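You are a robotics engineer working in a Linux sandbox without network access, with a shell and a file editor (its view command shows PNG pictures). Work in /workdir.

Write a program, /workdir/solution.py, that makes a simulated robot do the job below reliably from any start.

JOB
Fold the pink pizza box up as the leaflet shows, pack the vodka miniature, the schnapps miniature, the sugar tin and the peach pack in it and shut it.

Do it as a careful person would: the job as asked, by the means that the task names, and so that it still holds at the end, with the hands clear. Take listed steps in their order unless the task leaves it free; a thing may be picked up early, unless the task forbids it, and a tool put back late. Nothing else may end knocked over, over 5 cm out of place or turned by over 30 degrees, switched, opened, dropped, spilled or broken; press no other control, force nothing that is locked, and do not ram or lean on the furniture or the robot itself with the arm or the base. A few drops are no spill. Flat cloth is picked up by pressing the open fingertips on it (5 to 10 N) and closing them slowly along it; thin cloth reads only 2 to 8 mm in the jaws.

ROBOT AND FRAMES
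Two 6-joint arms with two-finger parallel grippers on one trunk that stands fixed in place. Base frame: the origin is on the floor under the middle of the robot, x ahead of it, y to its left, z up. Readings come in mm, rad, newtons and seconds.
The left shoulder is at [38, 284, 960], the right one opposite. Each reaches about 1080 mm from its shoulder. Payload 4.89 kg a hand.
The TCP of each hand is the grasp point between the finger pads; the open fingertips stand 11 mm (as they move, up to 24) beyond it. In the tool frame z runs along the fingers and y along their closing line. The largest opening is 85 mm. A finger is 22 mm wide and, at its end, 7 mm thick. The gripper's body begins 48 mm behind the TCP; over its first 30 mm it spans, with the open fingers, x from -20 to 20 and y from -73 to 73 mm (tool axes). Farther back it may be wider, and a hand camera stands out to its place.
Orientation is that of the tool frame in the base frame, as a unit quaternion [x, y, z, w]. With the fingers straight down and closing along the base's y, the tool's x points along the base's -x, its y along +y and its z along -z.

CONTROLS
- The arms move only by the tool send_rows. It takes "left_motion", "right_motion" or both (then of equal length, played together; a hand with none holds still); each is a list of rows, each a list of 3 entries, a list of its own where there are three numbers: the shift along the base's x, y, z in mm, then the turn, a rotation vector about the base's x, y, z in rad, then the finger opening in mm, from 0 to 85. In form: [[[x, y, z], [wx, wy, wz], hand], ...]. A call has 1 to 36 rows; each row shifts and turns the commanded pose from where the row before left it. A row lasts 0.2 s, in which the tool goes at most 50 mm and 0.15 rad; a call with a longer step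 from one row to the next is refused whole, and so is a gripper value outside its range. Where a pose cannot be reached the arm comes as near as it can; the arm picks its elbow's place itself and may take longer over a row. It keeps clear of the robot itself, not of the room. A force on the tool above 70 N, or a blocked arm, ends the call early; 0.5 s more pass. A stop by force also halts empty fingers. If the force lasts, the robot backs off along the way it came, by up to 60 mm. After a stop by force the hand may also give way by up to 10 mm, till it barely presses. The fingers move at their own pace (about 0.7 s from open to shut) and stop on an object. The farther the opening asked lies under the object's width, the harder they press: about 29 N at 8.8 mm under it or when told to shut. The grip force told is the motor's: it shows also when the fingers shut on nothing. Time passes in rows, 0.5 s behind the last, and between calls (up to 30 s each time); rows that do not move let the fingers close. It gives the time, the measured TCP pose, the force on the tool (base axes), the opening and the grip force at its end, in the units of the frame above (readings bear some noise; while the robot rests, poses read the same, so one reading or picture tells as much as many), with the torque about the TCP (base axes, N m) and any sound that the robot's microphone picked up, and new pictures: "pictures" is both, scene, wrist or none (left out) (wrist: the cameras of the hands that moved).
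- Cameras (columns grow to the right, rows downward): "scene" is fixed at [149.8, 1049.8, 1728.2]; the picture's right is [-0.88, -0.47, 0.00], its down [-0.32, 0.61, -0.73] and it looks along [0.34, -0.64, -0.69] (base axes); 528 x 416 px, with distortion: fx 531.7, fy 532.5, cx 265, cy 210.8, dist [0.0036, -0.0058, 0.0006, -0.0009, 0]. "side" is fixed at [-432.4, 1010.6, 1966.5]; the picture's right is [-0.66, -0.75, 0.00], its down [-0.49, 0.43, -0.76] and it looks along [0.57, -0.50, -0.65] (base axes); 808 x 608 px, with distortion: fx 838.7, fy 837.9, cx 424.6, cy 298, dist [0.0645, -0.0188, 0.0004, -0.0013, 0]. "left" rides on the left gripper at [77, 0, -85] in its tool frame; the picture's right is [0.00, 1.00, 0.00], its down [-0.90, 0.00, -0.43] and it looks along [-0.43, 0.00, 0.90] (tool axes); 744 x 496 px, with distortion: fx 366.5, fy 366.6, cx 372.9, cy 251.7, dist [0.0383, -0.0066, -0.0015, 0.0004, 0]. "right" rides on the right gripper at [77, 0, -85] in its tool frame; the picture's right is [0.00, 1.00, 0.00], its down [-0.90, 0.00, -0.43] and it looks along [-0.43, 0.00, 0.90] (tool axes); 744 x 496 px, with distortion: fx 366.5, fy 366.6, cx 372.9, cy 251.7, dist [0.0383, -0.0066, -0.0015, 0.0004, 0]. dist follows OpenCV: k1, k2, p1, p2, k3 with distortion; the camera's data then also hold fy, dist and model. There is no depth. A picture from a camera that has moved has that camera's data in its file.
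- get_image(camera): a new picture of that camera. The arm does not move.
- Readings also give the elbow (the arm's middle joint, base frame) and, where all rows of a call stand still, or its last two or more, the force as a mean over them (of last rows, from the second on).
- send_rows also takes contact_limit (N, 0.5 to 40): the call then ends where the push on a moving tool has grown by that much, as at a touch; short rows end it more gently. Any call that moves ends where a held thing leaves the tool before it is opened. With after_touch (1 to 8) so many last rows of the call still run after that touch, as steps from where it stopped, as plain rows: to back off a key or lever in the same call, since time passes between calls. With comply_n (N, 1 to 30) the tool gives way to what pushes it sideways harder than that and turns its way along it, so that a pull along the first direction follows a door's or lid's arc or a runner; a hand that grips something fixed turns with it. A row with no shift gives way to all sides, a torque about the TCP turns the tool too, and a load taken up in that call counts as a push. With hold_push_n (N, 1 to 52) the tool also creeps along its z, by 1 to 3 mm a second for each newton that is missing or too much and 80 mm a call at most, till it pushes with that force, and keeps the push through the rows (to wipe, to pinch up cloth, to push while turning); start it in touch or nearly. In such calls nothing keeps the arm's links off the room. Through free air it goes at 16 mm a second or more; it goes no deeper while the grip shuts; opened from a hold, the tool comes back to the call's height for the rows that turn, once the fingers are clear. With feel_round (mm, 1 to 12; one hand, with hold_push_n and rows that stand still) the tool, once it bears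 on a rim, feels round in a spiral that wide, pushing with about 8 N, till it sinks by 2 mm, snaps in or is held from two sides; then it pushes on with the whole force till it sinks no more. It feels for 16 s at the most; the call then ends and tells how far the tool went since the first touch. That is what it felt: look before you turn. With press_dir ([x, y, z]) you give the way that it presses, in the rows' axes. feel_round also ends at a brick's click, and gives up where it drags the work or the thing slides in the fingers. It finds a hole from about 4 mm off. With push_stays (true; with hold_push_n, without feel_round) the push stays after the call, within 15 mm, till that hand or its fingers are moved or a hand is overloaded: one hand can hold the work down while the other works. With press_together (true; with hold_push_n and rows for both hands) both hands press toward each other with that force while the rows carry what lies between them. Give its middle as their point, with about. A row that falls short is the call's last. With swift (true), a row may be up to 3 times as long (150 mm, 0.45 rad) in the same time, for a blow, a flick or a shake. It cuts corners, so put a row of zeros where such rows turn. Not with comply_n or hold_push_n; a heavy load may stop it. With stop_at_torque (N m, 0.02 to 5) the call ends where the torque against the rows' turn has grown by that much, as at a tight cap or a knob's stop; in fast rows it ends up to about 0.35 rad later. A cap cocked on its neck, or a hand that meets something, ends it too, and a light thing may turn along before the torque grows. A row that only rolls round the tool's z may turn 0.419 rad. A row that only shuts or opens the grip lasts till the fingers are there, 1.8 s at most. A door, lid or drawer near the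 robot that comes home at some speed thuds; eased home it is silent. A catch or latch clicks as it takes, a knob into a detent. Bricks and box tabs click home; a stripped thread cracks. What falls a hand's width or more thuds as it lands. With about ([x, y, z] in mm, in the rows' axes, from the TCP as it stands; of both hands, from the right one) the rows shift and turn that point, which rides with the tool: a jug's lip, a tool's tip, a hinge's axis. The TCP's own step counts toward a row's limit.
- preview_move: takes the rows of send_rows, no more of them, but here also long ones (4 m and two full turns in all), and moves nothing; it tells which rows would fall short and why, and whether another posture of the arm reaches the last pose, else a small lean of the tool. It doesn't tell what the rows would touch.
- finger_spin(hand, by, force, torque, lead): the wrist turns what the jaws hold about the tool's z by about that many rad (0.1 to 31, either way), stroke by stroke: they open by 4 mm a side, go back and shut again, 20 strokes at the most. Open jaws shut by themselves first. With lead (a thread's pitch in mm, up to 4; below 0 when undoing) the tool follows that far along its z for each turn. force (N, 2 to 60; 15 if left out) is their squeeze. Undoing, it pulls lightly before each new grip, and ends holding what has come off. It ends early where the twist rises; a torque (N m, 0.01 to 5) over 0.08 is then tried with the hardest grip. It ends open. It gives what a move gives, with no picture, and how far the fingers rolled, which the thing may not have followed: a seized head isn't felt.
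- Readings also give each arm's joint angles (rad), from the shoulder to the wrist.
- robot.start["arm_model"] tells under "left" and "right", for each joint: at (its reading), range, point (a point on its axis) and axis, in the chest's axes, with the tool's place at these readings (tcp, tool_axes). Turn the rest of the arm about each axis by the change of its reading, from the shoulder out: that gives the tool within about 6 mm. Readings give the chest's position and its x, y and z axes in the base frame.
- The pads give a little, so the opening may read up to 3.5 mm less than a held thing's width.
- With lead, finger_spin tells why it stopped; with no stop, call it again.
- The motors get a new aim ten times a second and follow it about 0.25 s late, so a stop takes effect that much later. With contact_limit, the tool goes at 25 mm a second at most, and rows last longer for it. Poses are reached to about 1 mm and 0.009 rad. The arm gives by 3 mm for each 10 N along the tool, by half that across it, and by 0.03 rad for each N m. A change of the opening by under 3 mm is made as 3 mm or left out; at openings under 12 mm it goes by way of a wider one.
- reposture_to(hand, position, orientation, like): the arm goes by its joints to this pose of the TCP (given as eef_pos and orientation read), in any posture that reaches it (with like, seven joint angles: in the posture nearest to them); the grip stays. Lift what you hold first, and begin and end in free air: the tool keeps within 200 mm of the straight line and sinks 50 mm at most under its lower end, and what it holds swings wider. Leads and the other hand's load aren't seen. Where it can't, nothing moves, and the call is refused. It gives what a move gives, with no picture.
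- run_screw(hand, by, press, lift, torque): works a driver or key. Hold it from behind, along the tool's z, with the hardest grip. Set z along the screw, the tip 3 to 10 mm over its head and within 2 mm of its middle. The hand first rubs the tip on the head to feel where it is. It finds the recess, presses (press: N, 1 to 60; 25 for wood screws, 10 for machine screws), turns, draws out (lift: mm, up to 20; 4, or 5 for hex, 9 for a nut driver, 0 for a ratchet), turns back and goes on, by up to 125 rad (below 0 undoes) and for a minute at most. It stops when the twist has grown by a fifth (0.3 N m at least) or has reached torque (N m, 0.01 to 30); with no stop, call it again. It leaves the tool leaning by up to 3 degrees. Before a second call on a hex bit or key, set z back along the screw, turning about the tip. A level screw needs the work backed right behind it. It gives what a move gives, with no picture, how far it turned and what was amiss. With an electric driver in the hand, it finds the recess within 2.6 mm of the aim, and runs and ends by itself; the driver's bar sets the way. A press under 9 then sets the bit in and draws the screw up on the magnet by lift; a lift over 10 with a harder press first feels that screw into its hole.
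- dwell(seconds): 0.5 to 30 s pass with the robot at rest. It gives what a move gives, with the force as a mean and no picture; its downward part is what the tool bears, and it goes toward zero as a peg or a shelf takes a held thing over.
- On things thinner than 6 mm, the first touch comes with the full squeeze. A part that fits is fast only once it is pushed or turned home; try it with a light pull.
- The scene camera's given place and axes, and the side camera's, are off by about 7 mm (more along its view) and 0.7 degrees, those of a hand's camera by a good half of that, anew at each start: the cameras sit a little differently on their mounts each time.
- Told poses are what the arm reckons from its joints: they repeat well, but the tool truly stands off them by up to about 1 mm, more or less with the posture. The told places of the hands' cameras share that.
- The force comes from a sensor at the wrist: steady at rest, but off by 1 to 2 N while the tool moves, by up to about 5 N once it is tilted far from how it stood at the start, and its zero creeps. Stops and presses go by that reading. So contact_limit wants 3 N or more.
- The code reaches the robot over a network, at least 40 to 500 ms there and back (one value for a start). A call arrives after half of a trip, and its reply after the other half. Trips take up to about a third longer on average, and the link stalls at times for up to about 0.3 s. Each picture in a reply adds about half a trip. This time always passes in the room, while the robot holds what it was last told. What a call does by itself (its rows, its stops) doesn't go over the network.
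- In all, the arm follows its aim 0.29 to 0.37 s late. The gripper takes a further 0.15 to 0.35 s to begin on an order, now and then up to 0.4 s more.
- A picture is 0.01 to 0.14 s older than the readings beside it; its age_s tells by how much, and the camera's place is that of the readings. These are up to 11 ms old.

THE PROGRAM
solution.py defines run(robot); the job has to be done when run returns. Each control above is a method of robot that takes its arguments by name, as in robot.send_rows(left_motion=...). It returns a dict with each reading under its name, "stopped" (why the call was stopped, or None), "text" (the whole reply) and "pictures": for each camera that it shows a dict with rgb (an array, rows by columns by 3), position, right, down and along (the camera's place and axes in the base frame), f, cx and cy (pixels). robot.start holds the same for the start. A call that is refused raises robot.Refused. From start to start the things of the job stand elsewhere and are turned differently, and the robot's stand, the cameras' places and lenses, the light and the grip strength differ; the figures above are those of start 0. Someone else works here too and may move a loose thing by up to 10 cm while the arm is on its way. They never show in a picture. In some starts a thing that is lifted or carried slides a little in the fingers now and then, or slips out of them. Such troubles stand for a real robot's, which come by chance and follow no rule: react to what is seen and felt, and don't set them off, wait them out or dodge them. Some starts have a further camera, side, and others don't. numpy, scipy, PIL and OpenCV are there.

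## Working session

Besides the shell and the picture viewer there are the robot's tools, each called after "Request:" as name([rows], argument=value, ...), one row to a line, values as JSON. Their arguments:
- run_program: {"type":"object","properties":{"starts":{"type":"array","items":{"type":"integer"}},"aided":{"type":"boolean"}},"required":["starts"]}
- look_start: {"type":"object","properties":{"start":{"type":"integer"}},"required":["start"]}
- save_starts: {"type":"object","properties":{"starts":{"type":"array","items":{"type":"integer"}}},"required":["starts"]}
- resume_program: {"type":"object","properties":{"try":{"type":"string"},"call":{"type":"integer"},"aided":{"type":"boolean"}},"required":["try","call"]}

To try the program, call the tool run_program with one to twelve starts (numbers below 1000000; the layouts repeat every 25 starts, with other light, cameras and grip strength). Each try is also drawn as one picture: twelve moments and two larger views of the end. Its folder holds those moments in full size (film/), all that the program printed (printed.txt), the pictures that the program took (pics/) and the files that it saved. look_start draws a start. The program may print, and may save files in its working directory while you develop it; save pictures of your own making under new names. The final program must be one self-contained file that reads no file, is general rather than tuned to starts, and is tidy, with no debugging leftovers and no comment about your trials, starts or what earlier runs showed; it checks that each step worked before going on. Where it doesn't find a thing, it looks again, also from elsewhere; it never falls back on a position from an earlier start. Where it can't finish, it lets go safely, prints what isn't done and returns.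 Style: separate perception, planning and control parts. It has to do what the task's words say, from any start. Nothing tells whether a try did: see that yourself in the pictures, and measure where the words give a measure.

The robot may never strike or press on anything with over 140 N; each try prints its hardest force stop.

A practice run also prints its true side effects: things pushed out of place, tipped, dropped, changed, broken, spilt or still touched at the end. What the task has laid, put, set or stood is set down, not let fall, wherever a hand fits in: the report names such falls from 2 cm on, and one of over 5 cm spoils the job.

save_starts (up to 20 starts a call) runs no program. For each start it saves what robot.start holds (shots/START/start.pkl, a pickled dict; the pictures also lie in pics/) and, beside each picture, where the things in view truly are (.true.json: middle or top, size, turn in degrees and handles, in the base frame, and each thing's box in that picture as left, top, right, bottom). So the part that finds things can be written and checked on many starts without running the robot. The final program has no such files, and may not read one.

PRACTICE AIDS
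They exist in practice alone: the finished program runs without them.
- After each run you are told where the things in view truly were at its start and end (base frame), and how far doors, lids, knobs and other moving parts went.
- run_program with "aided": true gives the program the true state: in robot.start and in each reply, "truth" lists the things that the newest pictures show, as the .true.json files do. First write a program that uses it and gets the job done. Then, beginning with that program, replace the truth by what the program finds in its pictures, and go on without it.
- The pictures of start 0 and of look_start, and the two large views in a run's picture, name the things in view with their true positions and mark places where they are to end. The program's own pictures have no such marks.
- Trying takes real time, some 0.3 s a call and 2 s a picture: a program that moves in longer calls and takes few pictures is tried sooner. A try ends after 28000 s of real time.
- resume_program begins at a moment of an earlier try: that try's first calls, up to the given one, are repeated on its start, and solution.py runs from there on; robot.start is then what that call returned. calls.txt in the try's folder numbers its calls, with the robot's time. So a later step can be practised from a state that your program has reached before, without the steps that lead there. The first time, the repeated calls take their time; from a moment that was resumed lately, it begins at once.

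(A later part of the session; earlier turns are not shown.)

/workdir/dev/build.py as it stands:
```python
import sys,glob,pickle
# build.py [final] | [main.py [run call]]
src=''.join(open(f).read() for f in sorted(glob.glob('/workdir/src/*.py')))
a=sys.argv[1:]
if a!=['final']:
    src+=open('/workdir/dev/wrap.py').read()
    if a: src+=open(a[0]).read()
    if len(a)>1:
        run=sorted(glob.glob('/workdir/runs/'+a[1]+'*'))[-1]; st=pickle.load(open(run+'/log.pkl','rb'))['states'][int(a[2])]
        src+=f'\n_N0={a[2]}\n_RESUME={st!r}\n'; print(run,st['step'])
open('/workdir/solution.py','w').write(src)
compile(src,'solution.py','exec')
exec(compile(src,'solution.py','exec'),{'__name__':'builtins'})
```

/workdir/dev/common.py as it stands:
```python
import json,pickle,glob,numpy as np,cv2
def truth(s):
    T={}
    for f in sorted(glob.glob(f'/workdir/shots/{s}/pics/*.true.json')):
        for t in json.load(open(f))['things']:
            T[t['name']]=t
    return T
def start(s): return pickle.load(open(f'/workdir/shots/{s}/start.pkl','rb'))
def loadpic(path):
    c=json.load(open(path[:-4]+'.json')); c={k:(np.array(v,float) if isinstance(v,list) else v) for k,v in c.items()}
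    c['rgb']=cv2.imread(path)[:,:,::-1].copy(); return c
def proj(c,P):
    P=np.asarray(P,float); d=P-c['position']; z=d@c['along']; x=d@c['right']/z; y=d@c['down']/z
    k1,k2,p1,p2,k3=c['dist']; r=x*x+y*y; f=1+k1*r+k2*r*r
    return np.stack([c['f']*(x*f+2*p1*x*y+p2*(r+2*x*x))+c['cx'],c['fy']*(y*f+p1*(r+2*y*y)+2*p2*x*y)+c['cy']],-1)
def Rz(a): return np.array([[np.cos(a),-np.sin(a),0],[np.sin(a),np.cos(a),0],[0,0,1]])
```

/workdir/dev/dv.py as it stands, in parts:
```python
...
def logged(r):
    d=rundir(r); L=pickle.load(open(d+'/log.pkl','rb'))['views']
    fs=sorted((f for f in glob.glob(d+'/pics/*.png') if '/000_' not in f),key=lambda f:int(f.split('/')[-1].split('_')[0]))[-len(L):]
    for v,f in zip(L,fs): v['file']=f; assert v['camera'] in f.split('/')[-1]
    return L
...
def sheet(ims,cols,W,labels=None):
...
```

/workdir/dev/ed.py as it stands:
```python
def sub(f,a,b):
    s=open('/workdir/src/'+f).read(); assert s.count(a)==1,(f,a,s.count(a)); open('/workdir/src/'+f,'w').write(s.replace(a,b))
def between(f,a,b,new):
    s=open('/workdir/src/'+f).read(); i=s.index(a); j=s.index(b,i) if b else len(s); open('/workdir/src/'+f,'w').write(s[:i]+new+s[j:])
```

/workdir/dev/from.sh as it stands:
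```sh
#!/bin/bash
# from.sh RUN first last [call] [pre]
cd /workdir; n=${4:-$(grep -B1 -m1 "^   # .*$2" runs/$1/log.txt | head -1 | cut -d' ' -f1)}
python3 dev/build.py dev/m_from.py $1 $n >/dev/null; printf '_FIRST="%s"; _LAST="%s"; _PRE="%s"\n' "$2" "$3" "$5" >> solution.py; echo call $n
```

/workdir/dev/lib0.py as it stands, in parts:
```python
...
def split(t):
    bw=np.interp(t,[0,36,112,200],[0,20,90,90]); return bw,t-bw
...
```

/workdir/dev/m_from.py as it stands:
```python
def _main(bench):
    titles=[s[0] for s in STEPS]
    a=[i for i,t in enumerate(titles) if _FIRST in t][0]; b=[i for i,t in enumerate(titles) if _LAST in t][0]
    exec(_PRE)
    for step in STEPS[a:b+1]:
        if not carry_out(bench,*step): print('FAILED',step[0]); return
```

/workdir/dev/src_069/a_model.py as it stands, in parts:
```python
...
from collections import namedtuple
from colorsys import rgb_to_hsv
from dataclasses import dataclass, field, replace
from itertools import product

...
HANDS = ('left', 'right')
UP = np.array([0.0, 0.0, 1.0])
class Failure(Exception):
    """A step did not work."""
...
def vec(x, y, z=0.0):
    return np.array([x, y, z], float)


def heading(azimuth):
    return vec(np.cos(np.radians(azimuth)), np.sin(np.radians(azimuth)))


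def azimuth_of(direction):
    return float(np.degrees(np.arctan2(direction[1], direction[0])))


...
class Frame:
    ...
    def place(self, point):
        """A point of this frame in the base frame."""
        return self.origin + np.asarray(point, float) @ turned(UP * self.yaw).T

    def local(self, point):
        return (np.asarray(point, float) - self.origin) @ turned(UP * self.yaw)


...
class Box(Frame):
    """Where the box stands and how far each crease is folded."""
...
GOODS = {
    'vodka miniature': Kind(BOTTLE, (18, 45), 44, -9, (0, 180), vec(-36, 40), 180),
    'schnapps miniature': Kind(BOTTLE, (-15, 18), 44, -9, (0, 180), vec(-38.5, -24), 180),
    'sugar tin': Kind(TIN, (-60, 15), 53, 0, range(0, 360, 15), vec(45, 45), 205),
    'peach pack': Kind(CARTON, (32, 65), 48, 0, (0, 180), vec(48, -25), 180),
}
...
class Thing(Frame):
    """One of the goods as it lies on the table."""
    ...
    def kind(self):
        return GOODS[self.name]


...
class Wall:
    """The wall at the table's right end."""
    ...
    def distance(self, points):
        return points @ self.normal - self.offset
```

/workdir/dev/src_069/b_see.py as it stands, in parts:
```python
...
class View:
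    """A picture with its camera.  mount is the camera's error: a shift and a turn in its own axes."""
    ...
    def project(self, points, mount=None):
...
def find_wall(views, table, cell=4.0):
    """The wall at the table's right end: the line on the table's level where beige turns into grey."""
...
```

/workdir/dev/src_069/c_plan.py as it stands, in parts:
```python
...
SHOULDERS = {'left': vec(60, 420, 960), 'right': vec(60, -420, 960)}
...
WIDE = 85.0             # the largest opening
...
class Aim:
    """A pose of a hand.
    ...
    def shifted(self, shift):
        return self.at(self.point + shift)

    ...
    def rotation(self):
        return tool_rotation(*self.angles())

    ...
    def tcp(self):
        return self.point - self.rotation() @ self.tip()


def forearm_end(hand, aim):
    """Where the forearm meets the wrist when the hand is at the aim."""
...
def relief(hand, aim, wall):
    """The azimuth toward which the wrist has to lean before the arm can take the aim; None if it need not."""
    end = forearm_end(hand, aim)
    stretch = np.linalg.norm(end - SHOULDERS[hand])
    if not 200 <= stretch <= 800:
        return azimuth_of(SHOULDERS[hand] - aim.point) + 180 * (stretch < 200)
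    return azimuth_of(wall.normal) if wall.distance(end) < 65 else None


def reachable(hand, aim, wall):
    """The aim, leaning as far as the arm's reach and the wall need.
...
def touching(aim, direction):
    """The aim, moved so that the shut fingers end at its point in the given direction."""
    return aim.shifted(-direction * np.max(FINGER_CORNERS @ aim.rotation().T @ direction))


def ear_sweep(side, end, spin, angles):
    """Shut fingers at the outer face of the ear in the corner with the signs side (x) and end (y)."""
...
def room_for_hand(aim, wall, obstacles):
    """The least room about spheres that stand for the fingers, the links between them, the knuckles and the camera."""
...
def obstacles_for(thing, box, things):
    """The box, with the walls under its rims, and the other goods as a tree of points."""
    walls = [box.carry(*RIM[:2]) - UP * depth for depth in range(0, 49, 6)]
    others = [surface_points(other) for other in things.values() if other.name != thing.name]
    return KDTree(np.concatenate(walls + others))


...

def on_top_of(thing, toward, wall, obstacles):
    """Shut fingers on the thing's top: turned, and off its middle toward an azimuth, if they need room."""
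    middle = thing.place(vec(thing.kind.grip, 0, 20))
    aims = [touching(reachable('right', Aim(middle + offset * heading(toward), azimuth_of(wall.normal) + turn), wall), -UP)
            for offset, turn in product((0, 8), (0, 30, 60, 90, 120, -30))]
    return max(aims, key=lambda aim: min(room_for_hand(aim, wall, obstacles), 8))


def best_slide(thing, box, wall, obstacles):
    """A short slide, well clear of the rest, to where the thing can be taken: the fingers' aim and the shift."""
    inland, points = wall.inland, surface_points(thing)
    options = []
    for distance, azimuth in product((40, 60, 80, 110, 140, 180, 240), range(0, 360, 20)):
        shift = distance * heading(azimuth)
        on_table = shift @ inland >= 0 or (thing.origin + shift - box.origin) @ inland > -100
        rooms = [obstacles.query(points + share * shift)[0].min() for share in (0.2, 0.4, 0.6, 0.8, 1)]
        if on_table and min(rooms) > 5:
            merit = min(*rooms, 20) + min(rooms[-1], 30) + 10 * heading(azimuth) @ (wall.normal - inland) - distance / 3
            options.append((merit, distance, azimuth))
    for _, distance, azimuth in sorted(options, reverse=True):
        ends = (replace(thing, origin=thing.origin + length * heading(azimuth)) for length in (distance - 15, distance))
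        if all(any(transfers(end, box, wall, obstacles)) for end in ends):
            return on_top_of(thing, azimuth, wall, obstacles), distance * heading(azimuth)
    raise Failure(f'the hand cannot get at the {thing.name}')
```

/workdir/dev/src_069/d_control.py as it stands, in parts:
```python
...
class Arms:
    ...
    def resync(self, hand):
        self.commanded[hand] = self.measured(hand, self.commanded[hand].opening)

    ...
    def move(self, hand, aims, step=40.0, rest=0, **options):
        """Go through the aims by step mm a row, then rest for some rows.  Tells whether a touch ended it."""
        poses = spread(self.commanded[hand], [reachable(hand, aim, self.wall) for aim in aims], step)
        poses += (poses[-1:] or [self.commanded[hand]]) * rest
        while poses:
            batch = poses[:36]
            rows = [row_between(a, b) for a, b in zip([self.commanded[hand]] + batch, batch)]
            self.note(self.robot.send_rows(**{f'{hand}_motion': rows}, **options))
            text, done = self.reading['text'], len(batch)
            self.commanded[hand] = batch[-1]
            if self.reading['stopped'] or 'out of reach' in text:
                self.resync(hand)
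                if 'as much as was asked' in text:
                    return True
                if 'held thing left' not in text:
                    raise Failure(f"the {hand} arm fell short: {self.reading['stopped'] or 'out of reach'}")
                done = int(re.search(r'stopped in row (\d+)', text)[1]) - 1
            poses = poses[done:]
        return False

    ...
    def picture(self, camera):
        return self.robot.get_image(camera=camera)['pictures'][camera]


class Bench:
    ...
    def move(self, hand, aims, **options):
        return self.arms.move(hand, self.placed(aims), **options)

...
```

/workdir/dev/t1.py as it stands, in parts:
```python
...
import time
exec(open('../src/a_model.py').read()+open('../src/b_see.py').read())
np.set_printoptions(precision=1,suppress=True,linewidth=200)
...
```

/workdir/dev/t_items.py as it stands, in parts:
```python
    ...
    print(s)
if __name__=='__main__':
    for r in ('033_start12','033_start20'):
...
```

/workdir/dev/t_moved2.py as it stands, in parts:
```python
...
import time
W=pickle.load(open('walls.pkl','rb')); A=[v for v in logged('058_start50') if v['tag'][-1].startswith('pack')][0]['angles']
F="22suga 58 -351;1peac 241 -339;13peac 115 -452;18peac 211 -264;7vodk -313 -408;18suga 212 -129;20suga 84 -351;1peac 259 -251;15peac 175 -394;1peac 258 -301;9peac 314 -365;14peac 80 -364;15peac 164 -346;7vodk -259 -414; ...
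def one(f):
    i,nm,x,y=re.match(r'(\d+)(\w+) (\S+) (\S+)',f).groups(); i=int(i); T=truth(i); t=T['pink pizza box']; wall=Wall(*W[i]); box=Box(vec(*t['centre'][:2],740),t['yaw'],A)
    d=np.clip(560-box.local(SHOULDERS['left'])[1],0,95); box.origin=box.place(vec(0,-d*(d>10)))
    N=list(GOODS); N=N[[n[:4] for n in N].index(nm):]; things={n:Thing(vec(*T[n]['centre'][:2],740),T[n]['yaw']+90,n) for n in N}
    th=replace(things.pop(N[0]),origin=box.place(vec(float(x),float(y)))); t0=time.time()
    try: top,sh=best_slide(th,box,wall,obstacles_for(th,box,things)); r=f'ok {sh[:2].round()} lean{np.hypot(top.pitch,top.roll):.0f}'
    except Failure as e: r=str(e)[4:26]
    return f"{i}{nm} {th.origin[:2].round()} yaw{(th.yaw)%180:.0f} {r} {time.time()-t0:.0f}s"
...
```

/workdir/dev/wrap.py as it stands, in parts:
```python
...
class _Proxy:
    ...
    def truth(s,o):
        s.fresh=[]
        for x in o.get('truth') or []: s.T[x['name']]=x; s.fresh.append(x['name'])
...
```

View /workdir/dev/m.png

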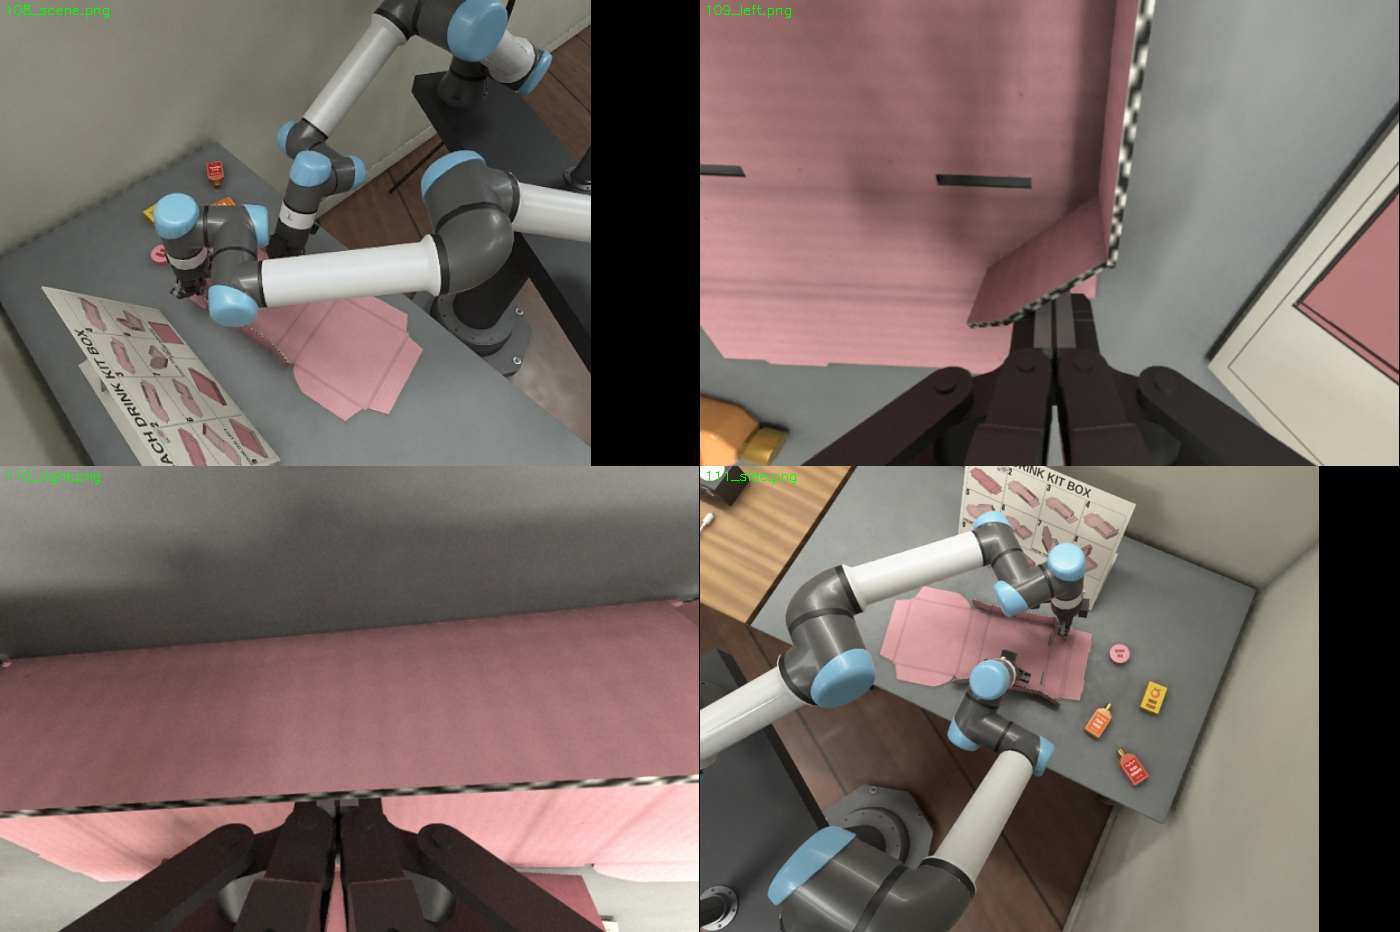

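```bash
cd /workdir && cat > dev/m_x.py <<'E'
def _main(bench):
    r=bench.arms.robot
    print(r.start['right_force'], r.start['right_ft_torque'], r.start['right_eef_pos'])
    for h in HANDS: bench.arms.resync(h)
    sweep = ear_sweep(1, -1, 90, np.linspace(-45, 145, 16))
    for i in range(0,16,2):
        bench.move('left', sweep[i:i+2], step=12)
        o=bench.arms.reading; print(i,o['right_force'], o['right_ft_torque'], o['right_eef_pos'], o['left_force'])
E
python3 dev/build.py dev/m_x.py 072_start320 80; grep -l "passed its limit" runs/0[4-7]*/log.txt runs/0[4-7]*/printed.txt | tr '\n' ' '; grep -h "passed its limit" runs/0[4-7]*/log.txt | cut -c1-210 | head -20
```

```text
/workdir/runs/072_start320 fold_ear:20
runs/040_start12/log.txt runs/042_start27/log.txt runs/064_start210/log.txt runs/040_start12/printed.txt runs/042_start27/printed.txt runs/064_start210/printed.txt runs/071_start320/printed.txt runs/073_start320/printed.txt 418 1114s shut_lid:8 L[66.1 -20.3 163.6] p1 g85.1 F[-1.4 -0.9 5.1] ['stopped in row 28 (left hand): the force on the tool passed its limit at 79 N (the readings are from after the'] err[3.4 -25. 0.3]-9.2 RBE=10
159 390s lock_front:8 R[7.3 -105.6 79. ] p1 g21.1/42 F[1.9 -1.4 5.1] ['stopped in row 5 (right hand): the force on the tool passed its limit at 73 N (the readings are from after the'] err[7.7 -35.2 -0.4]-0.0 ti
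167 402s view_from:1<look:2 L[136.3 400.4 159.4] p1 g0.0 F[0.2 0. 0.1] ['stopped in row 8 (right hand): the force on the tool passed its limit at 90 N (the readings are from after the'] err[-0.6 -0.4 -0.7]-0.6 
```

Request:
resume_program(try="071_start320", call=80, aided=true)

```text
start 320: the program ran to its end; ended at 206 s after 8 calls; force stops 0; side effects: kit box is still touched; kit box right front ear is still touched; picture: runs/074_start320/film.png
truly, at the start (base frame, mm): pink pizza box middle [789.0, 141.0, 741.0], turned 45.0 degrees; vodka miniature middle [866.0, -138.0, 750.0], turned -68.0 degrees; pink pizza box inside top [788.0, 143.0, 743.0], turned 45.0 degrees; schnapps miniature middle [857.0, -275.0, 750.0], turned -2.0 degrees; sugar tin middle [1012.0, -24.0, 750.0], turned 147.0 degrees; peach pack middle [1012.0, -170.0, 750.0], turned -57.0 degrees; pink pizza box back wall middle [707.0, 224.0, 741.0], turned to -0.0 degrees (shut 90.0, open 0.0); pink pizza box lid middle [629.0, 303.0, 741.0], turned to 0.0 degrees (shut 90.0, open 0.0); pink pizza box right back ear middle [797.0, 312.0, 741.0], turned to 0.0 degrees (shut 90.0, open 0.0); pink pizza box right lid wing middle [709.0, 387.0, 741.0], turned to 0.0 degrees (shut 90.0, open 0.0); pink pizza box left lid wing middle [544.0, 224.0, 741.0], turned to 0.0 degrees (shut 90.0, open 0.0); pink pizza box lid flap middle [554.0, 379.0, 741.0], turned to 0.0 degrees (shut 90.0, open 0.0); pink pizza box left back ear middle [618.0, 135.0, 741.0], turned to 0.0 degrees (shut 90.0, open 0.0); pink pizza box right side middle [879.0, 230.0, 741.0], turned to 0.0 degrees (shut 90.0, open 0.0); pink pizza box left side middle [699.0, 53.0, 741.0],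 turned to 0.0 degrees (shut 90.0, open 0.0); leaflet middle [1006.0, 353.0, 873.0], turned -60.0 degrees
truly, at the end (base frame, mm): pink pizza box middle [787.0, 140.0, 741.0], turned 44.0 degrees; vodka miniature middle [866.0, -138.0, 750.0], turned -68.0 degrees; pink pizza box inside top [786.0, 142.0, 743.0], turned 44.0 degrees; schnapps miniature middle [857.0, -275.0, 750.0], turned -2.0 degrees; sugar tin middle [1012.0, -24.0, 750.0], turned 147.0 degrees; peach pack middle [1012.0, -170.0, 750.0], turned -57.0 degrees; pink pizza box right front ear middle [895.0, 154.0, 768.0], turned to 140.3 degrees (shut 90.0, open 0.0); pink pizza box left side middle [714.0, 69.0, 766.0], turned to 88.1 degrees (shut 90.0, open 0.0); pink pizza box right side middle [862.0, 214.0, 766.0], turned to 81.6 degrees (shut 90.0, open 0.0); pink pizza box front wall middle [868.0, 57.0, 741.0], turned to -0.0 degrees (shut 90.0, open 0.0); pink pizza box wall top middle [888.0, 37.0, 742.0], turned to 0.8 degrees (shut 90.0, open 0.0); pink pizza box left back ear middle [628.0, 145.0, 766.0], turned to -18.8 degrees (shut 90.0, open 0.0); pink pizza box left front ear middle [788.0, -21.0, 766.0], turned to -18.8 degrees (shut 90.0, open 0.0); pink pizza box back wall middle [706.0, 224.0, 742.0], turned to 0.0 degrees (shut 90.0, open 0.0); pink pizza box inner wall middle [907.0, 17.0, 742.0], turned to -0.0 degrees (shut 90.0, open 0.0); pink pizza box right back ear middle [787.0, 300.0, 765.0], turned to -13.0 degrees (shut 90.0, open 0.0)
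truly, parts that move: pink pizza box back wall turns from 90 (shut) to 0 (open) degrees: -0 at the start, -0 to -0 on the way, 0 at the end; pink pizza box lid turns from 90 (shut) to 0 (open) degrees: 0 at the start, 0 to 0 on the way, 0 at the end; pink pizza box right back ear turns from 90 (shut) to 0 (open) degrees: 0 at the start, -29 to 0 on the way, -13 at the end; pink pizza box right lid wing turns from 90 (shut) to 0 (open) degrees: 0 at the start, 0 to 0 on the way, 0 at the end; pink pizza box left lid wing turns from 90 (shut) to 0 (open) degrees: 0 at the start, 0 to 0 on the way, 0 at the end; pink pizza box lid flap turns from 90 (shut) to 0 (open) degrees: 0 at the start, 0 to 0 on the way, 0 at the end; pink pizza box left back ear turns from 90 (shut) to 0 (open) degrees: 0 at the start, -40.9 to 0 on the way, -18.8 at the end; pink pizza box right side turns from 90 (shut) to 0 (open) degrees: 0 at the start, 0 to 147 on the way, 81.6 at the end
[1.6, 0.6, 29.1] [0.03, 0.19, 0.05] [746.9, 102.2, 768.9]
0 [1.4, 0.5, 29.4] [0.01, 0.25, 0.03] [746.9, 102.2, 768.9] [0.4, 0.4, -0.4]
2 [1.9, 1.1, 28.8] [0.0, 0.2, 0.02] [746.9, 102.2, 768.9] [-0.1, 0.5, -0.6]
4 [2.3, 0.8, 28.9] [0.04, 0.24, 0.05] [746.9, 102.2, 768.9] [0.6, 0.5, -0.2]
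6 [0.6, -0.2, 29.9] [-0.03, 0.24, 0.01] [746.8, 102.1, 768.9] [9.4, 3.1, -1.4]
8 [-2.7, -3.3, 30.6] [-0.05, 0.37, 0.03] [745.3, 101.1, 768.8] [2.1, 0.3, 0.1]
10 [-2.5, -2.6, 30.2] [-0.13, 0.37, 0.0] [745.3, 101.1, 768.8] [1.6, -0.2, -0.5]
12 [-2.5, -3.1, 30.1] [-0.05, 0.35, 0.03] [745.3, 101.1, 768.8] [1.0, -0.7, 0.2]
14 [-2.4, -2.5, 30.1] [-0.11, 0.34, 0.03] [745.3, 101.2, 768.8] [0.5, -0.8, 0.8]
calls 88 cpu 0
```

```bash
cd /workdir/dev && cat > t_far.py <<'E'
from dv import *
W=pickle.load(open('walls.pkl','rb')); A=[v for v in logged('058_start50') if v['tag'][-1].startswith('pack')][0]['angles']
F=re.search(r'F="(.*)"',open('t_moved2.py').read())[1]
def case(f):
    i,nm,x,y=re.match(r'(\d+)(\w+) (\S+) (\S+)',f).groups(); i=int(i); T=truth(i); t=T['pink pizza box']; wall=Wall(*W[i]); box=Box(vec(*t['centre'][:2],740),t['yaw'],A)
    d=np.clip(560-box.local(SHOULDERS['left'])[1],0,95); box.origin=box.place(vec(0,-d*(d>10)))
    N=list(GOODS); N=N[[n[:4] for n in N].index(nm):]; things={n:Thing(vec(*T[n]['centre'][:2],740),T[n]['yaw']+90,n) for n in N}
    th=replace(things.pop(N[0]),origin=box.place(vec(float(x),float(y))))
    return i,th,box,wall,things
if __name__=='__main__':
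  for f in F.split(';'):
    i,th,box,wall,things=case(f); out=[]
    for hand in HANDS[::-1]:
        az=azimuth_of(SHOULDERS[hand]-th.origin); p=th.origin+UP*20+8*heading(az); best=(9999,)
        for l in range(0,66,5):
            for d in range(-40,41,10):
                e=forearm_end(hand,Aim(p,az+d,pitch=l))
                if wall.distance(e)>=65: best=min(best,(max(800,round(np.linalg.norm(e-SHOULDERS[hand]))),l,abs(d)))
        out.append(best)
    print(i,th.name[:4],th.origin[:2].round(),'R',out[0],'L',out[1])
E
python3 t_far.py
python3 - <<'E'
import glob,pickle,numpy as np
np.set_printoptions(precision=0,suppress=True)
seen=set()
for f in sorted(glob.glob('/workdir/runs/0[3-7]*/log.pkl')):
    try: V=pickle.load(open(f,'rb'))['views']
    except Exception: continue
    for a,b in zip(V,V[1:]):
        for k in ('vodka miniature','schnapps miniature','sugar tin','peach pack'):
            if k in a['T'] and k in b['T']:
                p,q=np.array(a['T'][k]['centre']),np.array(b['T'][k]['centre'])
                if np.linalg.norm(p-q)>15 and abs(p[2]-750)<1.2 and abs(q[2]-750)<1.2:
                    key=(f.split('start')[1],k,tuple(np.round(q/20)))
                    if key not in seen: seen.add(key); print(f.split('/')[3],k[:4],p[:2],q[:2],round(np.linalg.norm(p-q)),b['tag'][-2:] )
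E
```

```text
22 suga [1069.   -6.] R (806, 60, 0) L (810, 60, 0)
1 peac [1082.    9.] R (829, 55, 10) L (817, 60, 0)
13 peac [1140. -105.] R (841, 60, 0) L (916, 60, 0)
18 peac [1086.  -76.] R (802, 60, 10) L (855, 60, 0)
7 vodk [ 788. -283.] R (800, 25, 30) L (800, 25, 0)
18 suga [1045.   52.] R (808, 60, 0) L (800, 35, 0)
20 suga [1097.  -47.] R (817, 60, 0) L (852, 60, 0)
1 peac [1051.   93.] R (831, 60, 0) L (800, 35, 0)
15 peac [1067.   60.] R (831, 60, 0) L (800, 45, 0)
1 peac [1077.   50.] R (835, 60, 0) L (800, 55, 0)
9 peac [1059.  -62.] R (800, 50, 20) L (824, 60, 0)
14 peac [1094.  -75.] R (805, 60, 0) L (862, 60, 0)
15 peac [1024.   85.] R (804, 55, 0) L (800, 25, 0)
7 vodk [ 828. -246.] R (800, 20, 40) L (800, 25, 0)
3 suga [942. 194.] R (800, 50, 0) L (800, 0, 0)
4 suga [1000.  167.] R (824, 60, 0) L (800, 15, 0)
13 peac [1115. -201.] R (800, 50, 0) L (939, 60, 0)
15 peac [1074.  -11.] R (809, 60, 0) L (817, 60, 0)
18 suga [1064.   -9.] R (800, 60, 0) L (807, 60, 0)
20 suga [1063.   21.] R (811, 60, 0) L (800, 50, 0)
13 peac [1123. -157.] R (810, 60, 0) L (924, 60, 0)
18 suga [1069.   10.] R (812, 60, 0) L (805, 60, 0)
19 suga [976. 149.] R (800, 50, 0) L (800, 10, 0)
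20 suga [1094.  -15.] R (826, 60, 0) L (837, 60, 0)
0 schn [ 769. -263.] R (800, 5, 0) L (800, 20, 0)
13 peac [1183. -165.] R (866, 60, 0) L (981, 60, 0)
15 peac [998. 106.] R (800, 50, 0) L (800, 20, 0)
18 peac [1079.  -93.] R (800, 65, 10) L (856, 60, 0)
035_start13 vodk [1039. -268.] [ 999. -268.] 40 ['approach:13', 'pack:3']
041_start1 peac [994.  17.] [939.  36.] 58 ['approach:13', 'pack:2']
041_start13 schn [ 954. -109.] [917. -96.] 39 ['approach:13', 'pack:2']
041_start13 peac [1083. -161.] [ 954. -113.] 138 ['approach:13', 'pack:2']
041_start13 peac [ 954. -113.] [946. -97.] 18 ['find_box:3', 'pack:1']
041_start18 suga [990.  39.] [960.  63.] 38 ['approach:13', 'pack:2']
041_start20 suga [1012.  -24.] [976. -11.] 38 ['approach:13', 'pack:2']
041_start6 peac [ 702. -198.] [ 762. -215.] 62 ['find_box:3', 'pack:1']
042_start25 vodk [ 709. -117.] [760. -96.] 55 ['find_box:3', 'pack:1']
042_start25 suga [922. -61.] [778.  80.] 202 ['put_down:7', 'pack:4']
042_start29 suga [963.  99.] [926. 112.] 39 ['approach:10', 'pack:2']
042_start34 peac [981. -71.] [962.   8.] 81 ['find_box:3', 'pack:1']
042_start34 peac [962.   8.] [923.   8.] 39 ['approach:10', 'pack:2']
042_start40 peac [1004.   24.] [967.  38.] 40 ['approach:10', 'pack:2']
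042_start43 suga [990.  39.] [970.   5.] 39 ['approach:10', 'pack:2']
042_start43 peac [1011. -104.] [909. -67.] 109 ['approach:10', 'pack:2']
058_start51 suga [822. -13.] [863. -62.] 64 ['find_box:3', 'pack:1']
058_start51 peac [994.  17.] [939.  37.] 59 ['approach:10', 'pack:2']
058_start54 suga [963.  99.] [926. 112.] 39 ['approach:10', 'pack:2']
058_start57 vodk [ 788. -283.] [ 781. -243.] 41 ['approach:10', 'pack:2']
058_start57 suga [620. -40.] [ 651. -101.] 68 ['find_box:3', 'pack:1']
058_start63 peac [1083. -162.] [ 955. -114.] 137 ['approach:10', 'pack:2']
058_start68 suga [990.  39.] [928. -22.] 87 ['approach:10', 'pack:2']
058_start68 peac [1011. -104.] [910. -67.] 108 ['approach:10', 'pack:2']
058_start69 suga [936.  70.] [864.  11.] 93 ['find_box:3', 'pack:1']
058_start71 suga [855. -57.] [919. -84.] 69 ['find_box:3', 'pack:1']
060_start115 schn [852. -97.] [767. -47.] 99 ['approach:14', 'pack:2']
060_start115 peac [1004.   24.] [967.  37.] 39 ['approach:10', 'pack:2']
061_start103 vodk [597.  31.] [617.  -2.] 39 ['approach:10', 'pack:2']
064_start210 vodk [955. -63.] [ 988. -112.] 59 ['pinch_front:9', 'lock_front:6']
064_start211 vodk [ 783. -152.] [ 744. -220.] 78 ['pinch_front:9', 'lock_front:6']
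069_start227 vodk [959. -20.] [917.  12.] 53 ['find_box:3', 'pack:1']
069_start240 peac [1004.   24.] [968.  37.] 38 ['approach:10', 'pack:2']
069_start247 schn [ 868. -295.] [ 829. -160.] 141 ['put_down:8', 'pack:4']
072_start320 suga [1012.  -24.] [975. -11.] 39 ['approach:10', 'pack:2']
```

```bash
cd /workdir/dev && python3 - <<'E'
from ed import *
sub('a_model.py',"from colorsys import rgb_to_hsv\n","from colorsys import rgb_to_hsv\nfrom contextlib import suppress\n")
sub('c_plan.py',"""    if not 200 <= stretch <= 800:
""","""    longest = np.interp(np.hypot(aim.roll, aim.pitch), [40, 50], [800, 812])    # a nearly straight elbow is the last resort
    if not 200 <= stretch <= longest:
""")
between('c_plan.py','def on_top_of','def best_slide','''def on_top_of(thing, toward, wall, obstacles):
    """Shut fingers on the thing's top: turned, and off its middle toward an azimuth, if they need room or reach."""
    middle, aims = thing.place(vec(thing.kind.grip, 0, 20)), []
    for offset, turn in product((0, 8), (0, 30, 60, 90, 120, -30)):
        with suppress(Failure):
            aim = reachable('right', Aim(middle + offset * heading(toward), azimuth_of(wall.normal) + turn), wall)
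            if aim.pitch < 40:      # the camera stays off the table
                aims.append(touching(aim, -UP))
    if not aims:
        raise Failure(f'the {thing.name} lies out of reach')
    return max(aims, key=lambda aim: min(room_for_hand(aim, wall, obstacles), 8))


''')
E
cat > t_far2.py <<'E'
from t_far import *
def one(f):
    i,th,box,wall,things=case(f)
    try:
        top,sh=best_slide(th,box,wall,obstacles_for(th,box,things)); e=forearm_end('right',top)
        for a in (top.shifted(UP*80),top.shifted(-UP*5),top.shifted(sh),Aim(th.origin + vec(-60, 20, 130), 190, WIDE, pitch=15)): reachable('right',a,wall)
        low=lambda p:(top.tcp()+np.array(p)@top.rotation().T)[:,2].min()-740
        r=f'ok {sh[:2].round()} spin{top.spin:.0f} roll{top.roll:.0f} pitch{top.pitch:.0f} end z{e[2]-740:.0f} s{np.linalg.norm(e-SHOULDERS["right"]):.0f} cam{low([(77,25,-95),(77,-25,-95)])-20:.0f} kn{low([(0,54,-70),(0,-54,-70)])-19:.0f}'
    except Failure as e: r=str(e)
    return f"{i}{th.name[:4]} {th.origin[:2].round()} {r}"
from multiprocessing import Pool
print('\n'.join(Pool(4).map(one,F.split(';')+['20peac -4 -461'])))
E
python3 t_far2.py; awk '$2>800 && $2<925' ../runs/071_start320/calls.txt | tr '\n' ';' | sed 's/send_rows/r/g; s/get_image/PIC/g; s/ s / /g'; grep -n -B1 "# pack the peach" ../runs/072_start320/log.txt | cut -c1-100
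```

```text
22suga [1069.   -6.] ok [-75. -27.] spin120 roll50 pitch7 end z121 s810 cam58 kn27
1peac [1082.    9.] the peach pack lies out of reach
13peac [1140. -105.] the peach pack lies out of reach
18peac [1086.  -76.] ok [-180.    0.] spin120 roll50 pitch17 end z111 s811 cam47 kn24
7vodk [ 788. -283.] ok [-7. 39.] spin120 roll0 pitch20 end z260 s598 cam90 kn93
18suga [1045.   52.] ok [-75. -27.] spin120 roll51 pitch4 end z116 s811 cam58 kn24
20suga [1097.  -47.] the sugar tin lies out of reach
1peac [1051.   93.] the peach pack lies out of reach
15peac [1067.   60.] the peach pack lies out of reach
1peac [1077.   50.] the peach pack lies out of reach
9peac [1059.  -62.] ok [-110.    0.] spin120 roll42 pitch23 end z139 s808 cam50 kn37
14peac [1094.  -75.] ok [-103.   38.] spin120 roll50 pitch10 end z118 s811 cam54 kn26
15peac [1024.   85.] ok [-75. -27.] spin120 roll56 pitch2 end z91 s811 cam51 kn15
7vodk [ 828. -246.] the hand cannot get at the vodka miniature
3suga [942. 194.] ok [-80.   0.] spin120 roll46 pitch-4 end z137 s806 cam73 kn32
4suga [1000.  167.] the sugar tin lies out of reach
13peac [1115. -201.] ok [-169.   62.] spin120 roll46 pitch15 end z133 s808 cam55 kn33
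15peac [1074.  -11.] ok [-75. -27.] spin120 roll51 pitch7 end z113 s811 cam55 kn24
18suga [1064.   -9.] ok [-80.   0.] spin120 roll51 pitch7 end z115 s811 cam56 kn24
20suga [1063.   21.] ok [-110.    0.] spin120 roll57 pitch6 end z90 s811 cam48 kn15
13peac [1123. -157.] ok [-169.   62.] spin90 roll56 pitch-14 end z91 s810 cam63 kn16
18suga [1069.   10.] the sugar tin lies out of reach
19suga [976. 149.] ok [-80.   0.] spin120 roll48 pitch-2 end z129 s809 cam68 kn29
20suga [1094.  -15.] the sugar tin lies out of reach
0schn [ 769. -263.] ok [-20.  35.] spin120 roll0 pitch1 end z285 s624 cam118 kn95
13peac [1183. -165.] the peach pack lies out of reach
15peac [998. 106.] ok [-80.   0.] spin120 roll47 pitch1 end z134 s807 cam67 kn31
18peac [1079.  -93.] ok [-169.   62.] spin120 roll44 pitch19 end z133 s808 cam52 kn34
20peac [1112. -187.] ok [-103.   38.] spin120 roll46 pitch18 end z128 s809 cam51 kn32
313 803.6 r;314 803.7 PIC;315 805.7 r;316 807.7 r;317 810.1 r;318 811.6 r;319 816.9 r;320 817.0 PIC;321 821.7 r;322 823.0 r;323 824.8 r;324 827.2 r;325 828.7 r;326 828.8 PIC;327 830.8 r;328 830.9 PIC;329 835.2 r;330 838.6 r;331 838.7 PIC;332 841.7 r;333 841.8 PIC;334 849.9 r;335 852.2 r;336 853.8 r;337 855.5 r;338 857.2 r;339 861.6 r;340 861.7 PIC;341 864.8 r;342 864.9 PIC;343 866.8 r;344 868.8 r;345 870.8 r;346 872.3 r;347 875.4 r;348 875.5 PIC;349 880.4 r;350 881.7 r;351 883.5 r;352 885.8 r;353 888.1 r;354 888.2 PIC;355 890.1 r;356 890.2 PIC;357 894.6 r;358 898.0 r;359 898.1 PIC;360 901.8 r;361 901.9 PIC;362 904.7 r;363 904.9 PIC;364 907.1 r;365 907.2 PIC;366 909.6 r;367 909.7 PIC;368 915.9 r;369 919.3 r;370 919.4 PIC;371 923.3 r;372 923.4 PIC;362-346 860s park:9<clear_hands:3 R[-466.6 39.7 200.1] p0 g84.9 F[0.1 -0.4 0.4] err[-4.6 -0. -0.3]-0
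363:   # pack the peach pack cpu 26
```

```bash
cd /workdir && dev/from.sh 072_start320 "pack the peach" "shut" 346 "[bench.arms.resync(h) for h in HANDS]; bench.packed.update({n: GOODS[n].slot for n in list(GOODS)[:3]})"; sed -i 's/    exec(_PRE)/    exec(_PRE,{**globals(),"bench":bench})/' solution.py dev/m_from.py
```

```text
call 346
```

Request:
resume_program(try="071_start320", call=357, aided=true)

```text
start 320: the program ran to its end; ended at 1027 s after 54 calls; force stops 1, the hardest at 70 N; side effects: none; picture: runs/075_start320/film.png
truly, at the start (base frame, mm): pink pizza box middle [789.0, 141.0, 741.0], turned 45.0 degrees; vodka miniature middle [866.0, -138.0, 750.0], turned -68.0 degrees; pink pizza box inside top [788.0, 143.0, 743.0], turned 45.0 degrees; schnapps miniature middle [857.0, -275.0, 750.0], turned -2.0 degrees; sugar tin middle [1012.0, -24.0, 750.0], turned 147.0 degrees; peach pack middle [1012.0, -170.0, 750.0], turned -57.0 degrees; pink pizza box back wall middle [707.0, 224.0, 741.0], turned to -0.0 degrees (shut 90.0, open 0.0); pink pizza box lid middle [629.0, 303.0, 741.0], turned to 0.0 degrees (shut 90.0, open 0.0); pink pizza box right back ear middle [797.0, 312.0, 741.0], turned to 0.0 degrees (shut 90.0, open 0.0); pink pizza box right lid wing middle [709.0, 387.0, 741.0], turned to 0.0 degrees (shut 90.0, open 0.0); pink pizza box left lid wing middle [544.0, 224.0, 741.0], turned to 0.0 degrees (shut 90.0, open 0.0); pink pizza box lid flap middle [554.0, 379.0, 741.0], turned to 0.0 degrees (shut 90.0, open 0.0); pink pizza box left back ear middle [618.0, 135.0, 741.0], turned to 0.0 degrees (shut 90.0, open 0.0); pink pizza box right side middle [879.0, 230.0, 741.0], turned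 to 0.0 degrees (shut 90.0, open 0.0); pink pizza box left side middle [699.0, 53.0, 741.0], turned to 0.0 degrees (shut 90.0, open 0.0); leaflet middle [1006.0, 353.0, 873.0], turned -60.0 degrees
truly, at the end (base frame, mm): pink pizza box middle [779.0, 137.0, 741.0], turned 44.0 degrees; vodka miniature middle [725.0, 139.0, 753.0], turned -46.0 degrees; schnapps miniature middle [768.0, 92.0, 753.0], turned 134.0 degrees; sugar tin middle [780.0, 197.0, 753.0], turned -174.0 degrees; peach pack middle [833.0, 153.0, 753.0], turned -45.0 degrees; pink pizza box left side middle [706.0, 67.0, 766.0], turned to 90.8 degrees (shut 90.0, open 0.0); pink pizza box left lid wing middle [707.0, 73.0, 770.0], turned to 94.0 degrees (shut 90.0, open 0.0); pink pizza box left back ear middle [665.0, 149.0, 766.0], turned to 89.5 degrees (shut 90.0, open 0.0); pink pizza box left front ear middle [789.0, 23.0, 766.0], turned to 89.6 degrees (shut 90.0, open 0.0)
truly, parts that move: pink pizza box back wall turns from 90 (shut) to 0 (open) degrees: -0 at the start, -0 to 90.5 on the way, 87.5 at the end; pink pizza box lid turns from 90 (shut) to 0 (open) degrees: 0 at the start, 0 to 93.7 on the way, 93.7 at the end; pink pizza box right back ear turns from 90 (shut) to 0 (open) degrees: 0 at the start, -13 to 155.7 on the way, 91.5 at the end; pink pizza box right lid wing turns from 90 (shut) to 0 (open) degrees: 0 at the start, 0 to 159.9 on the way, 94 at the end; pink pizza box left lid wing turns from 90 (shut) to 0 (open) degrees: 0 at the start, 0 to 159.6 on the way, 94 at the end; pink pizza box lid flap turns from 90 (shut) to 0 (open) degrees: 0 at the start, 0 to 126.8 on the way, 86 at the end; pink pizza box left back ear turns from 90 (shut) to 0 (open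) degrees: 0 at the start, -18.8 to 153.5 on the way, 89.5 at the end; pink pizza box right side turns from 90 (shut) to 0 (open) degrees: 0 at the start, 0 to 90.9 on the way, 90.1 at the end
calls 400 cpu 9
```

```bash
cd /workdir && head -32 runs/075_start320/log.txt | cut -c1-200
```

```text
   # pack the peach pack cpu 1
347 898s view_from:1<find_box:3 R[-30.4 0.8 164.7] p0 g85.2 F[-0.8 -0.4 0. ] err[-5.6 0.7 -0.3]-0.2 LS=91 RS=90 LFE=90 RFE=90 LBE=90 RBE=92 FW=89 WT=88 IW=92 BW=27 LID=4 LW=95 RW=95 FL=65 vodk[-44. 40
348 0s view_from:2<find_box:3 PIC right err[-5.6 0.7 -0.3]-0.2
349 902s see_things:2<locate:2 R[-120.7 -250.3 280.2] p3 g85.2 F[-0. 0.1 0.3] err[-4.1 0.6 -0.3]-0.2
350 0s see_things:3<locate:2 PIC right err[-4.1 0.6 -0.3]-0.2
351 905s see_things:2<approach:14 R[-46.4 -381.3 72.8] p20 g64.5 F[0.4 -1.2 0. ] err[-4.1 0.6 -0.3]-0.2 peac[-13. -428. 10.]y349t0
352 0s see_things:3<approach:14 PIC right err[-4.1 0.6 -0.3]-0.2 peac[-8. -436. 10.]y349t0
353 907s see_things:2<approach:14 R[-39.2 -374.2 129.4] p22 g85.2 F[1. -1. -0.1] err[-4.1 0.6 -0.3]-0.2 peac[12. -462. 10.]y348t0
354 0s see_things:3<approach:14 PIC right err[-4.1 0.6 -0.3]-0.2
355 909s see_things:2<approach:14 R[-17.1 -406.7 130.8] p32 g85.2 F[1.1 -1.6 0.4] err[-4.1 0.6 -0.3]-0.2
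356 0s see_things:3<approach:14 PIC right err[-4.1 0.6 -0.3]-0.2
357 914s slide:3<approach:9 R[13.3 -462.6 35. ] p19 g0.0 F[1.7 -2.3 1.2] err[-3.8 0.7 -0.3]-0.4
358 917s slide:4<approach:9 R[13.6 -462.4 25.5] p19 g0.0 F[1.1 -2.2 2.4] err[-3.8 0.7 -0.3]-0.4
359 918s press:2<slide:5 R[13.6 -462.4 25.4] p19 g0.0 F[-0.4 -1.9 6.3] err[-3.8 0.7 -0.3]-0.4
360 921s press:2<slide:6 R[-22.4 -392.6 25.6] p19 g0.0 F[1.5 -4.1 5.9] err[-4.1 0.6 -0.3]-0.2 peac[-24. -392. 10.]y348t0
361 923s slide:7<approach:9 R[-22.3 -391.5 103.1] p19 g0.0 F[1.2 -2.2 0.6] err[-4.1 0.6 -0.3]-0.2
362 927s view_from:1<find_box:3 R[-30.3 0.1 164.5] p0 g84.9 F[-0.1 -0.9 0.7] err[-4.1 0.7 -0.3]-0.2
363 0s view_from:2<find_box:3 PIC right err[-4.1 0.7 -0.3]-0.2
364 931s see_things:2<approach:14 R[-23.2 -391.3 74.4] p25 g63.9 F[1.4 -0.8 0.1] err[-4.9 0.6 -0.3]-0.2
365 0s see_things:3<approach:14 PIC right err[-4.9 0.6 -0.3]-0.2
366 933s pick_up:2<pack:3 R[-22.6 -391.4 38.4] p25 g63.9 F[1. -1.7 0.2] err[-4.9 0.6 -0.3]-0.2
367 935s pick_up:3<pack:3 R[-22.4 -392.2 13.7] p25 g63.9 F[1.2 -1.7 0.4] err[-4.9 0.6 -0.3]-0.2
368 937s grip:3<pick_up:5 R[-21.2 -392.9 11. ] p25 g48.7/18 F[1.1 -1. 0.9] err[-4.9 0.6 -0.3]-0.2
369 938s pick_up:9<pack:3 R[-23.1 -391.8 74.1] p25 g48.7/18 F[1.1 -1.5 -0.4] err[-4.9 0.6 -0.3]-0.2 peac[-26. -391. 73.]y348t0
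370 942s put_down:6<pack:4 R[52. -25. 74.4] p25 g48.7/18 F[0.9 -1.5 -0.4] err[-4.9 0.7 -0.3]-0.2 peac[48. -25. 74.]y360t8
371 0s box_seen_in_place:2<put_down:8 PIC scene err[-4.9 0.7 -0.3]-0.2
372 946s put_down:11<pack:4 R[52.7 -25.5 16.3] p25 g48.4/17 F[0.7 -1.2 -0.3] err[-4.9 0.7 -0.3]-0.2 peac[49. -25. 16.]y360t7
373 948s put_down:16<pack:4 R[48.1 -24.6 17.4] p25 g48.4/16 F[1.2 -1.4 -1.1] err[-4.9 0.7 -0.3]-0.2 peac[45. -24. 17.]y1t7
374 949s grip:3<put_down:17 R[47.8 -24.6 18.4] p25 g54.2 F[1.4 -1.1 -0.5] err[-4.9 0.7 -0.3]-0.2 peac[45. -25. 13.]y1t0
375 952s put_down:18<pack:4 R[47.3 -24.6 118.6] p25 g54.2 F[1.2 -1.5 -0.6] err[-4.9 0.7 -0.3]-0.2
376 954s view_from:1<find_box:3 R[-30.6 -0. 165.3] p1 g85.2 F[0.5 -0.5 0.4] err[-4.9 0.7 -0.3]-0.2
377 0s view_from:2<find_box:3 PIC right err[-4.9 0.7 -0.3]-0.2
```

View /workdir/dev/inside_071_4.png

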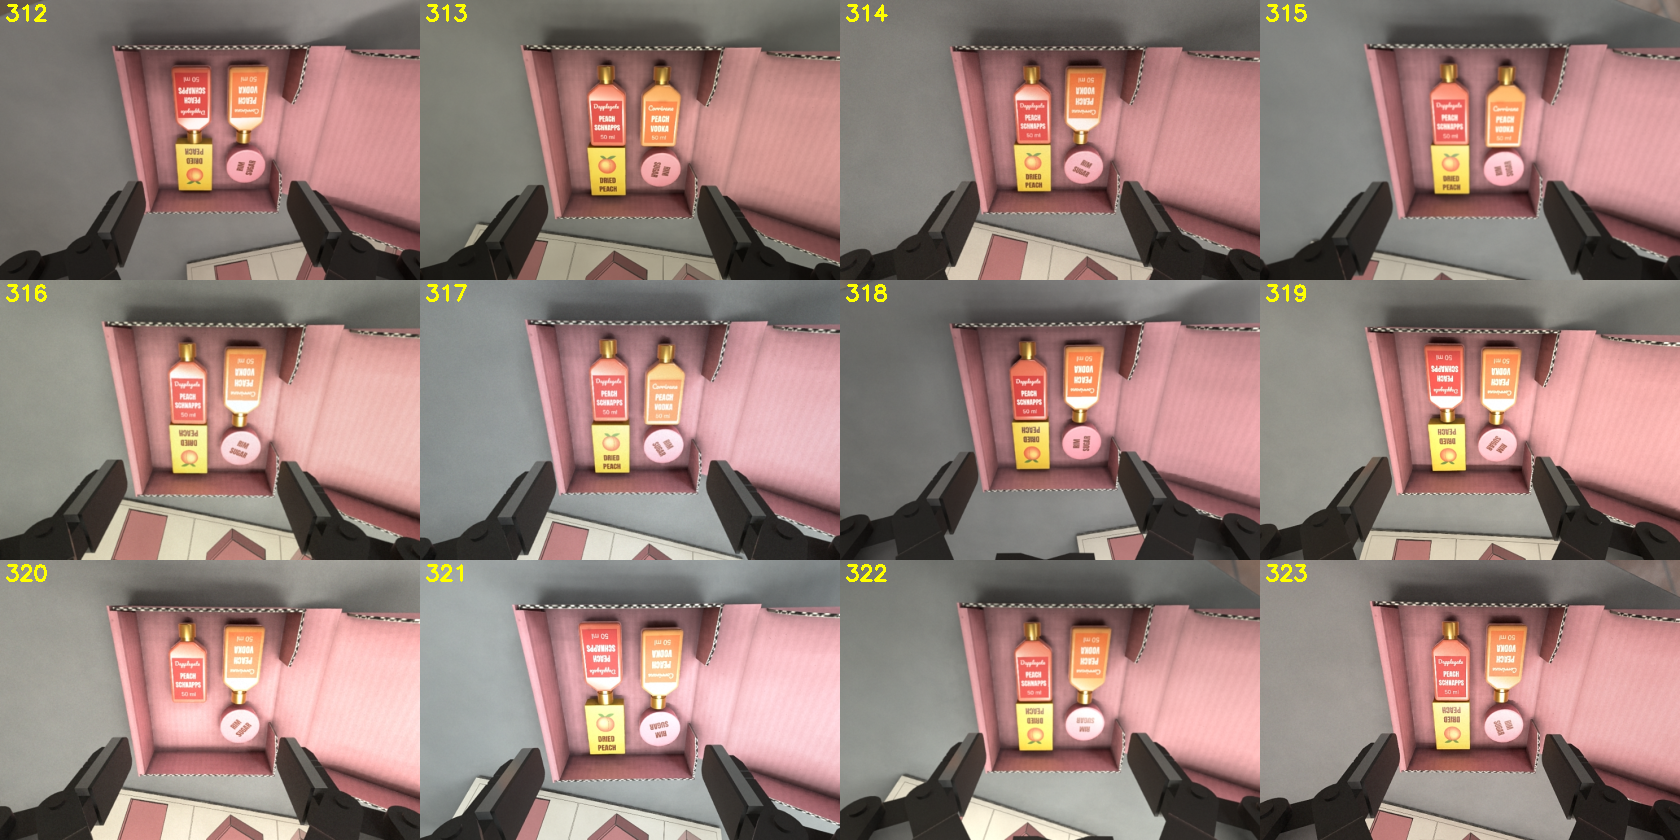

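```bash
cd /workdir/dev && cat > t_wall3.py <<'E'
from dv import *
W=pickle.load(open('walls.pkl','rb'))
D=sorted(sum((glob.glob(f'/workdir/runs/{r}_*') for r in ('058','059','063','069','070','071')),[]))
def first(d,k=0):
    fs=sorted((f for f in glob.glob(d+'/pics/*.png') if '/000_' not in f),key=lambda f:int(f.split('/')[-1].split('_')[0]))[k:k+3]
    return fs,[View(f.split('_')[-1][:-4],loadpic(f)) for f in fs]
def one(d):
    i=int(d.split('start')[1]); T=Wall(*W[i%25]); o=vec(*truth(i%25)['pink pizza box']['centre'][:2],740); p=o-T.distance(o)*T.normal
    fs,vs=first(d); out=[]
    for v in (vs,vs[:1]):
        w=find_wall(v,740); out.append((round(azimuth_of(w.normal)-azimuth_of(T.normal)),round(w.distance(p))))
    return i,out
if __name__=='__main__':
    from multiprocessing import Pool
    R=Pool(4).map(one,D); print(len(R),[r for r in R if max(abs(x[0]) for x in r[1])>4 or max(abs(x[1]) for x in r[1])>45])
    fs,vs=first('/workdir/runs/071_start321'); w=find_wall(vs,740); ims=[]
    for f,v in zip(fs,vs):
        im=cv2.imread(f); P=np.array([w.normal*w.offset+UP*740+t*w.inland for t in range(-200,1500,10)])
        for q in v.project(P): cv2.circle(im,(int(q[0]),int(q[1])),2,(0,255,255),-1)
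        ims.append(im)
    sheet(ims,3,500)
E
python3 t_wall3.py
```

```text
70 [(55, [(1, 8), (5, -44)]), (108, [(0, 0), (0, 48)]), (306, [(0, 8), (-2, 136)]), (312, [(0, 51), (0, 51)]), (318, [(-5, 13), (-1, 39)]), (321, [(-54, -189), (-44, -178)]), (322, [(-1, 55), (-1, 55)])]
```

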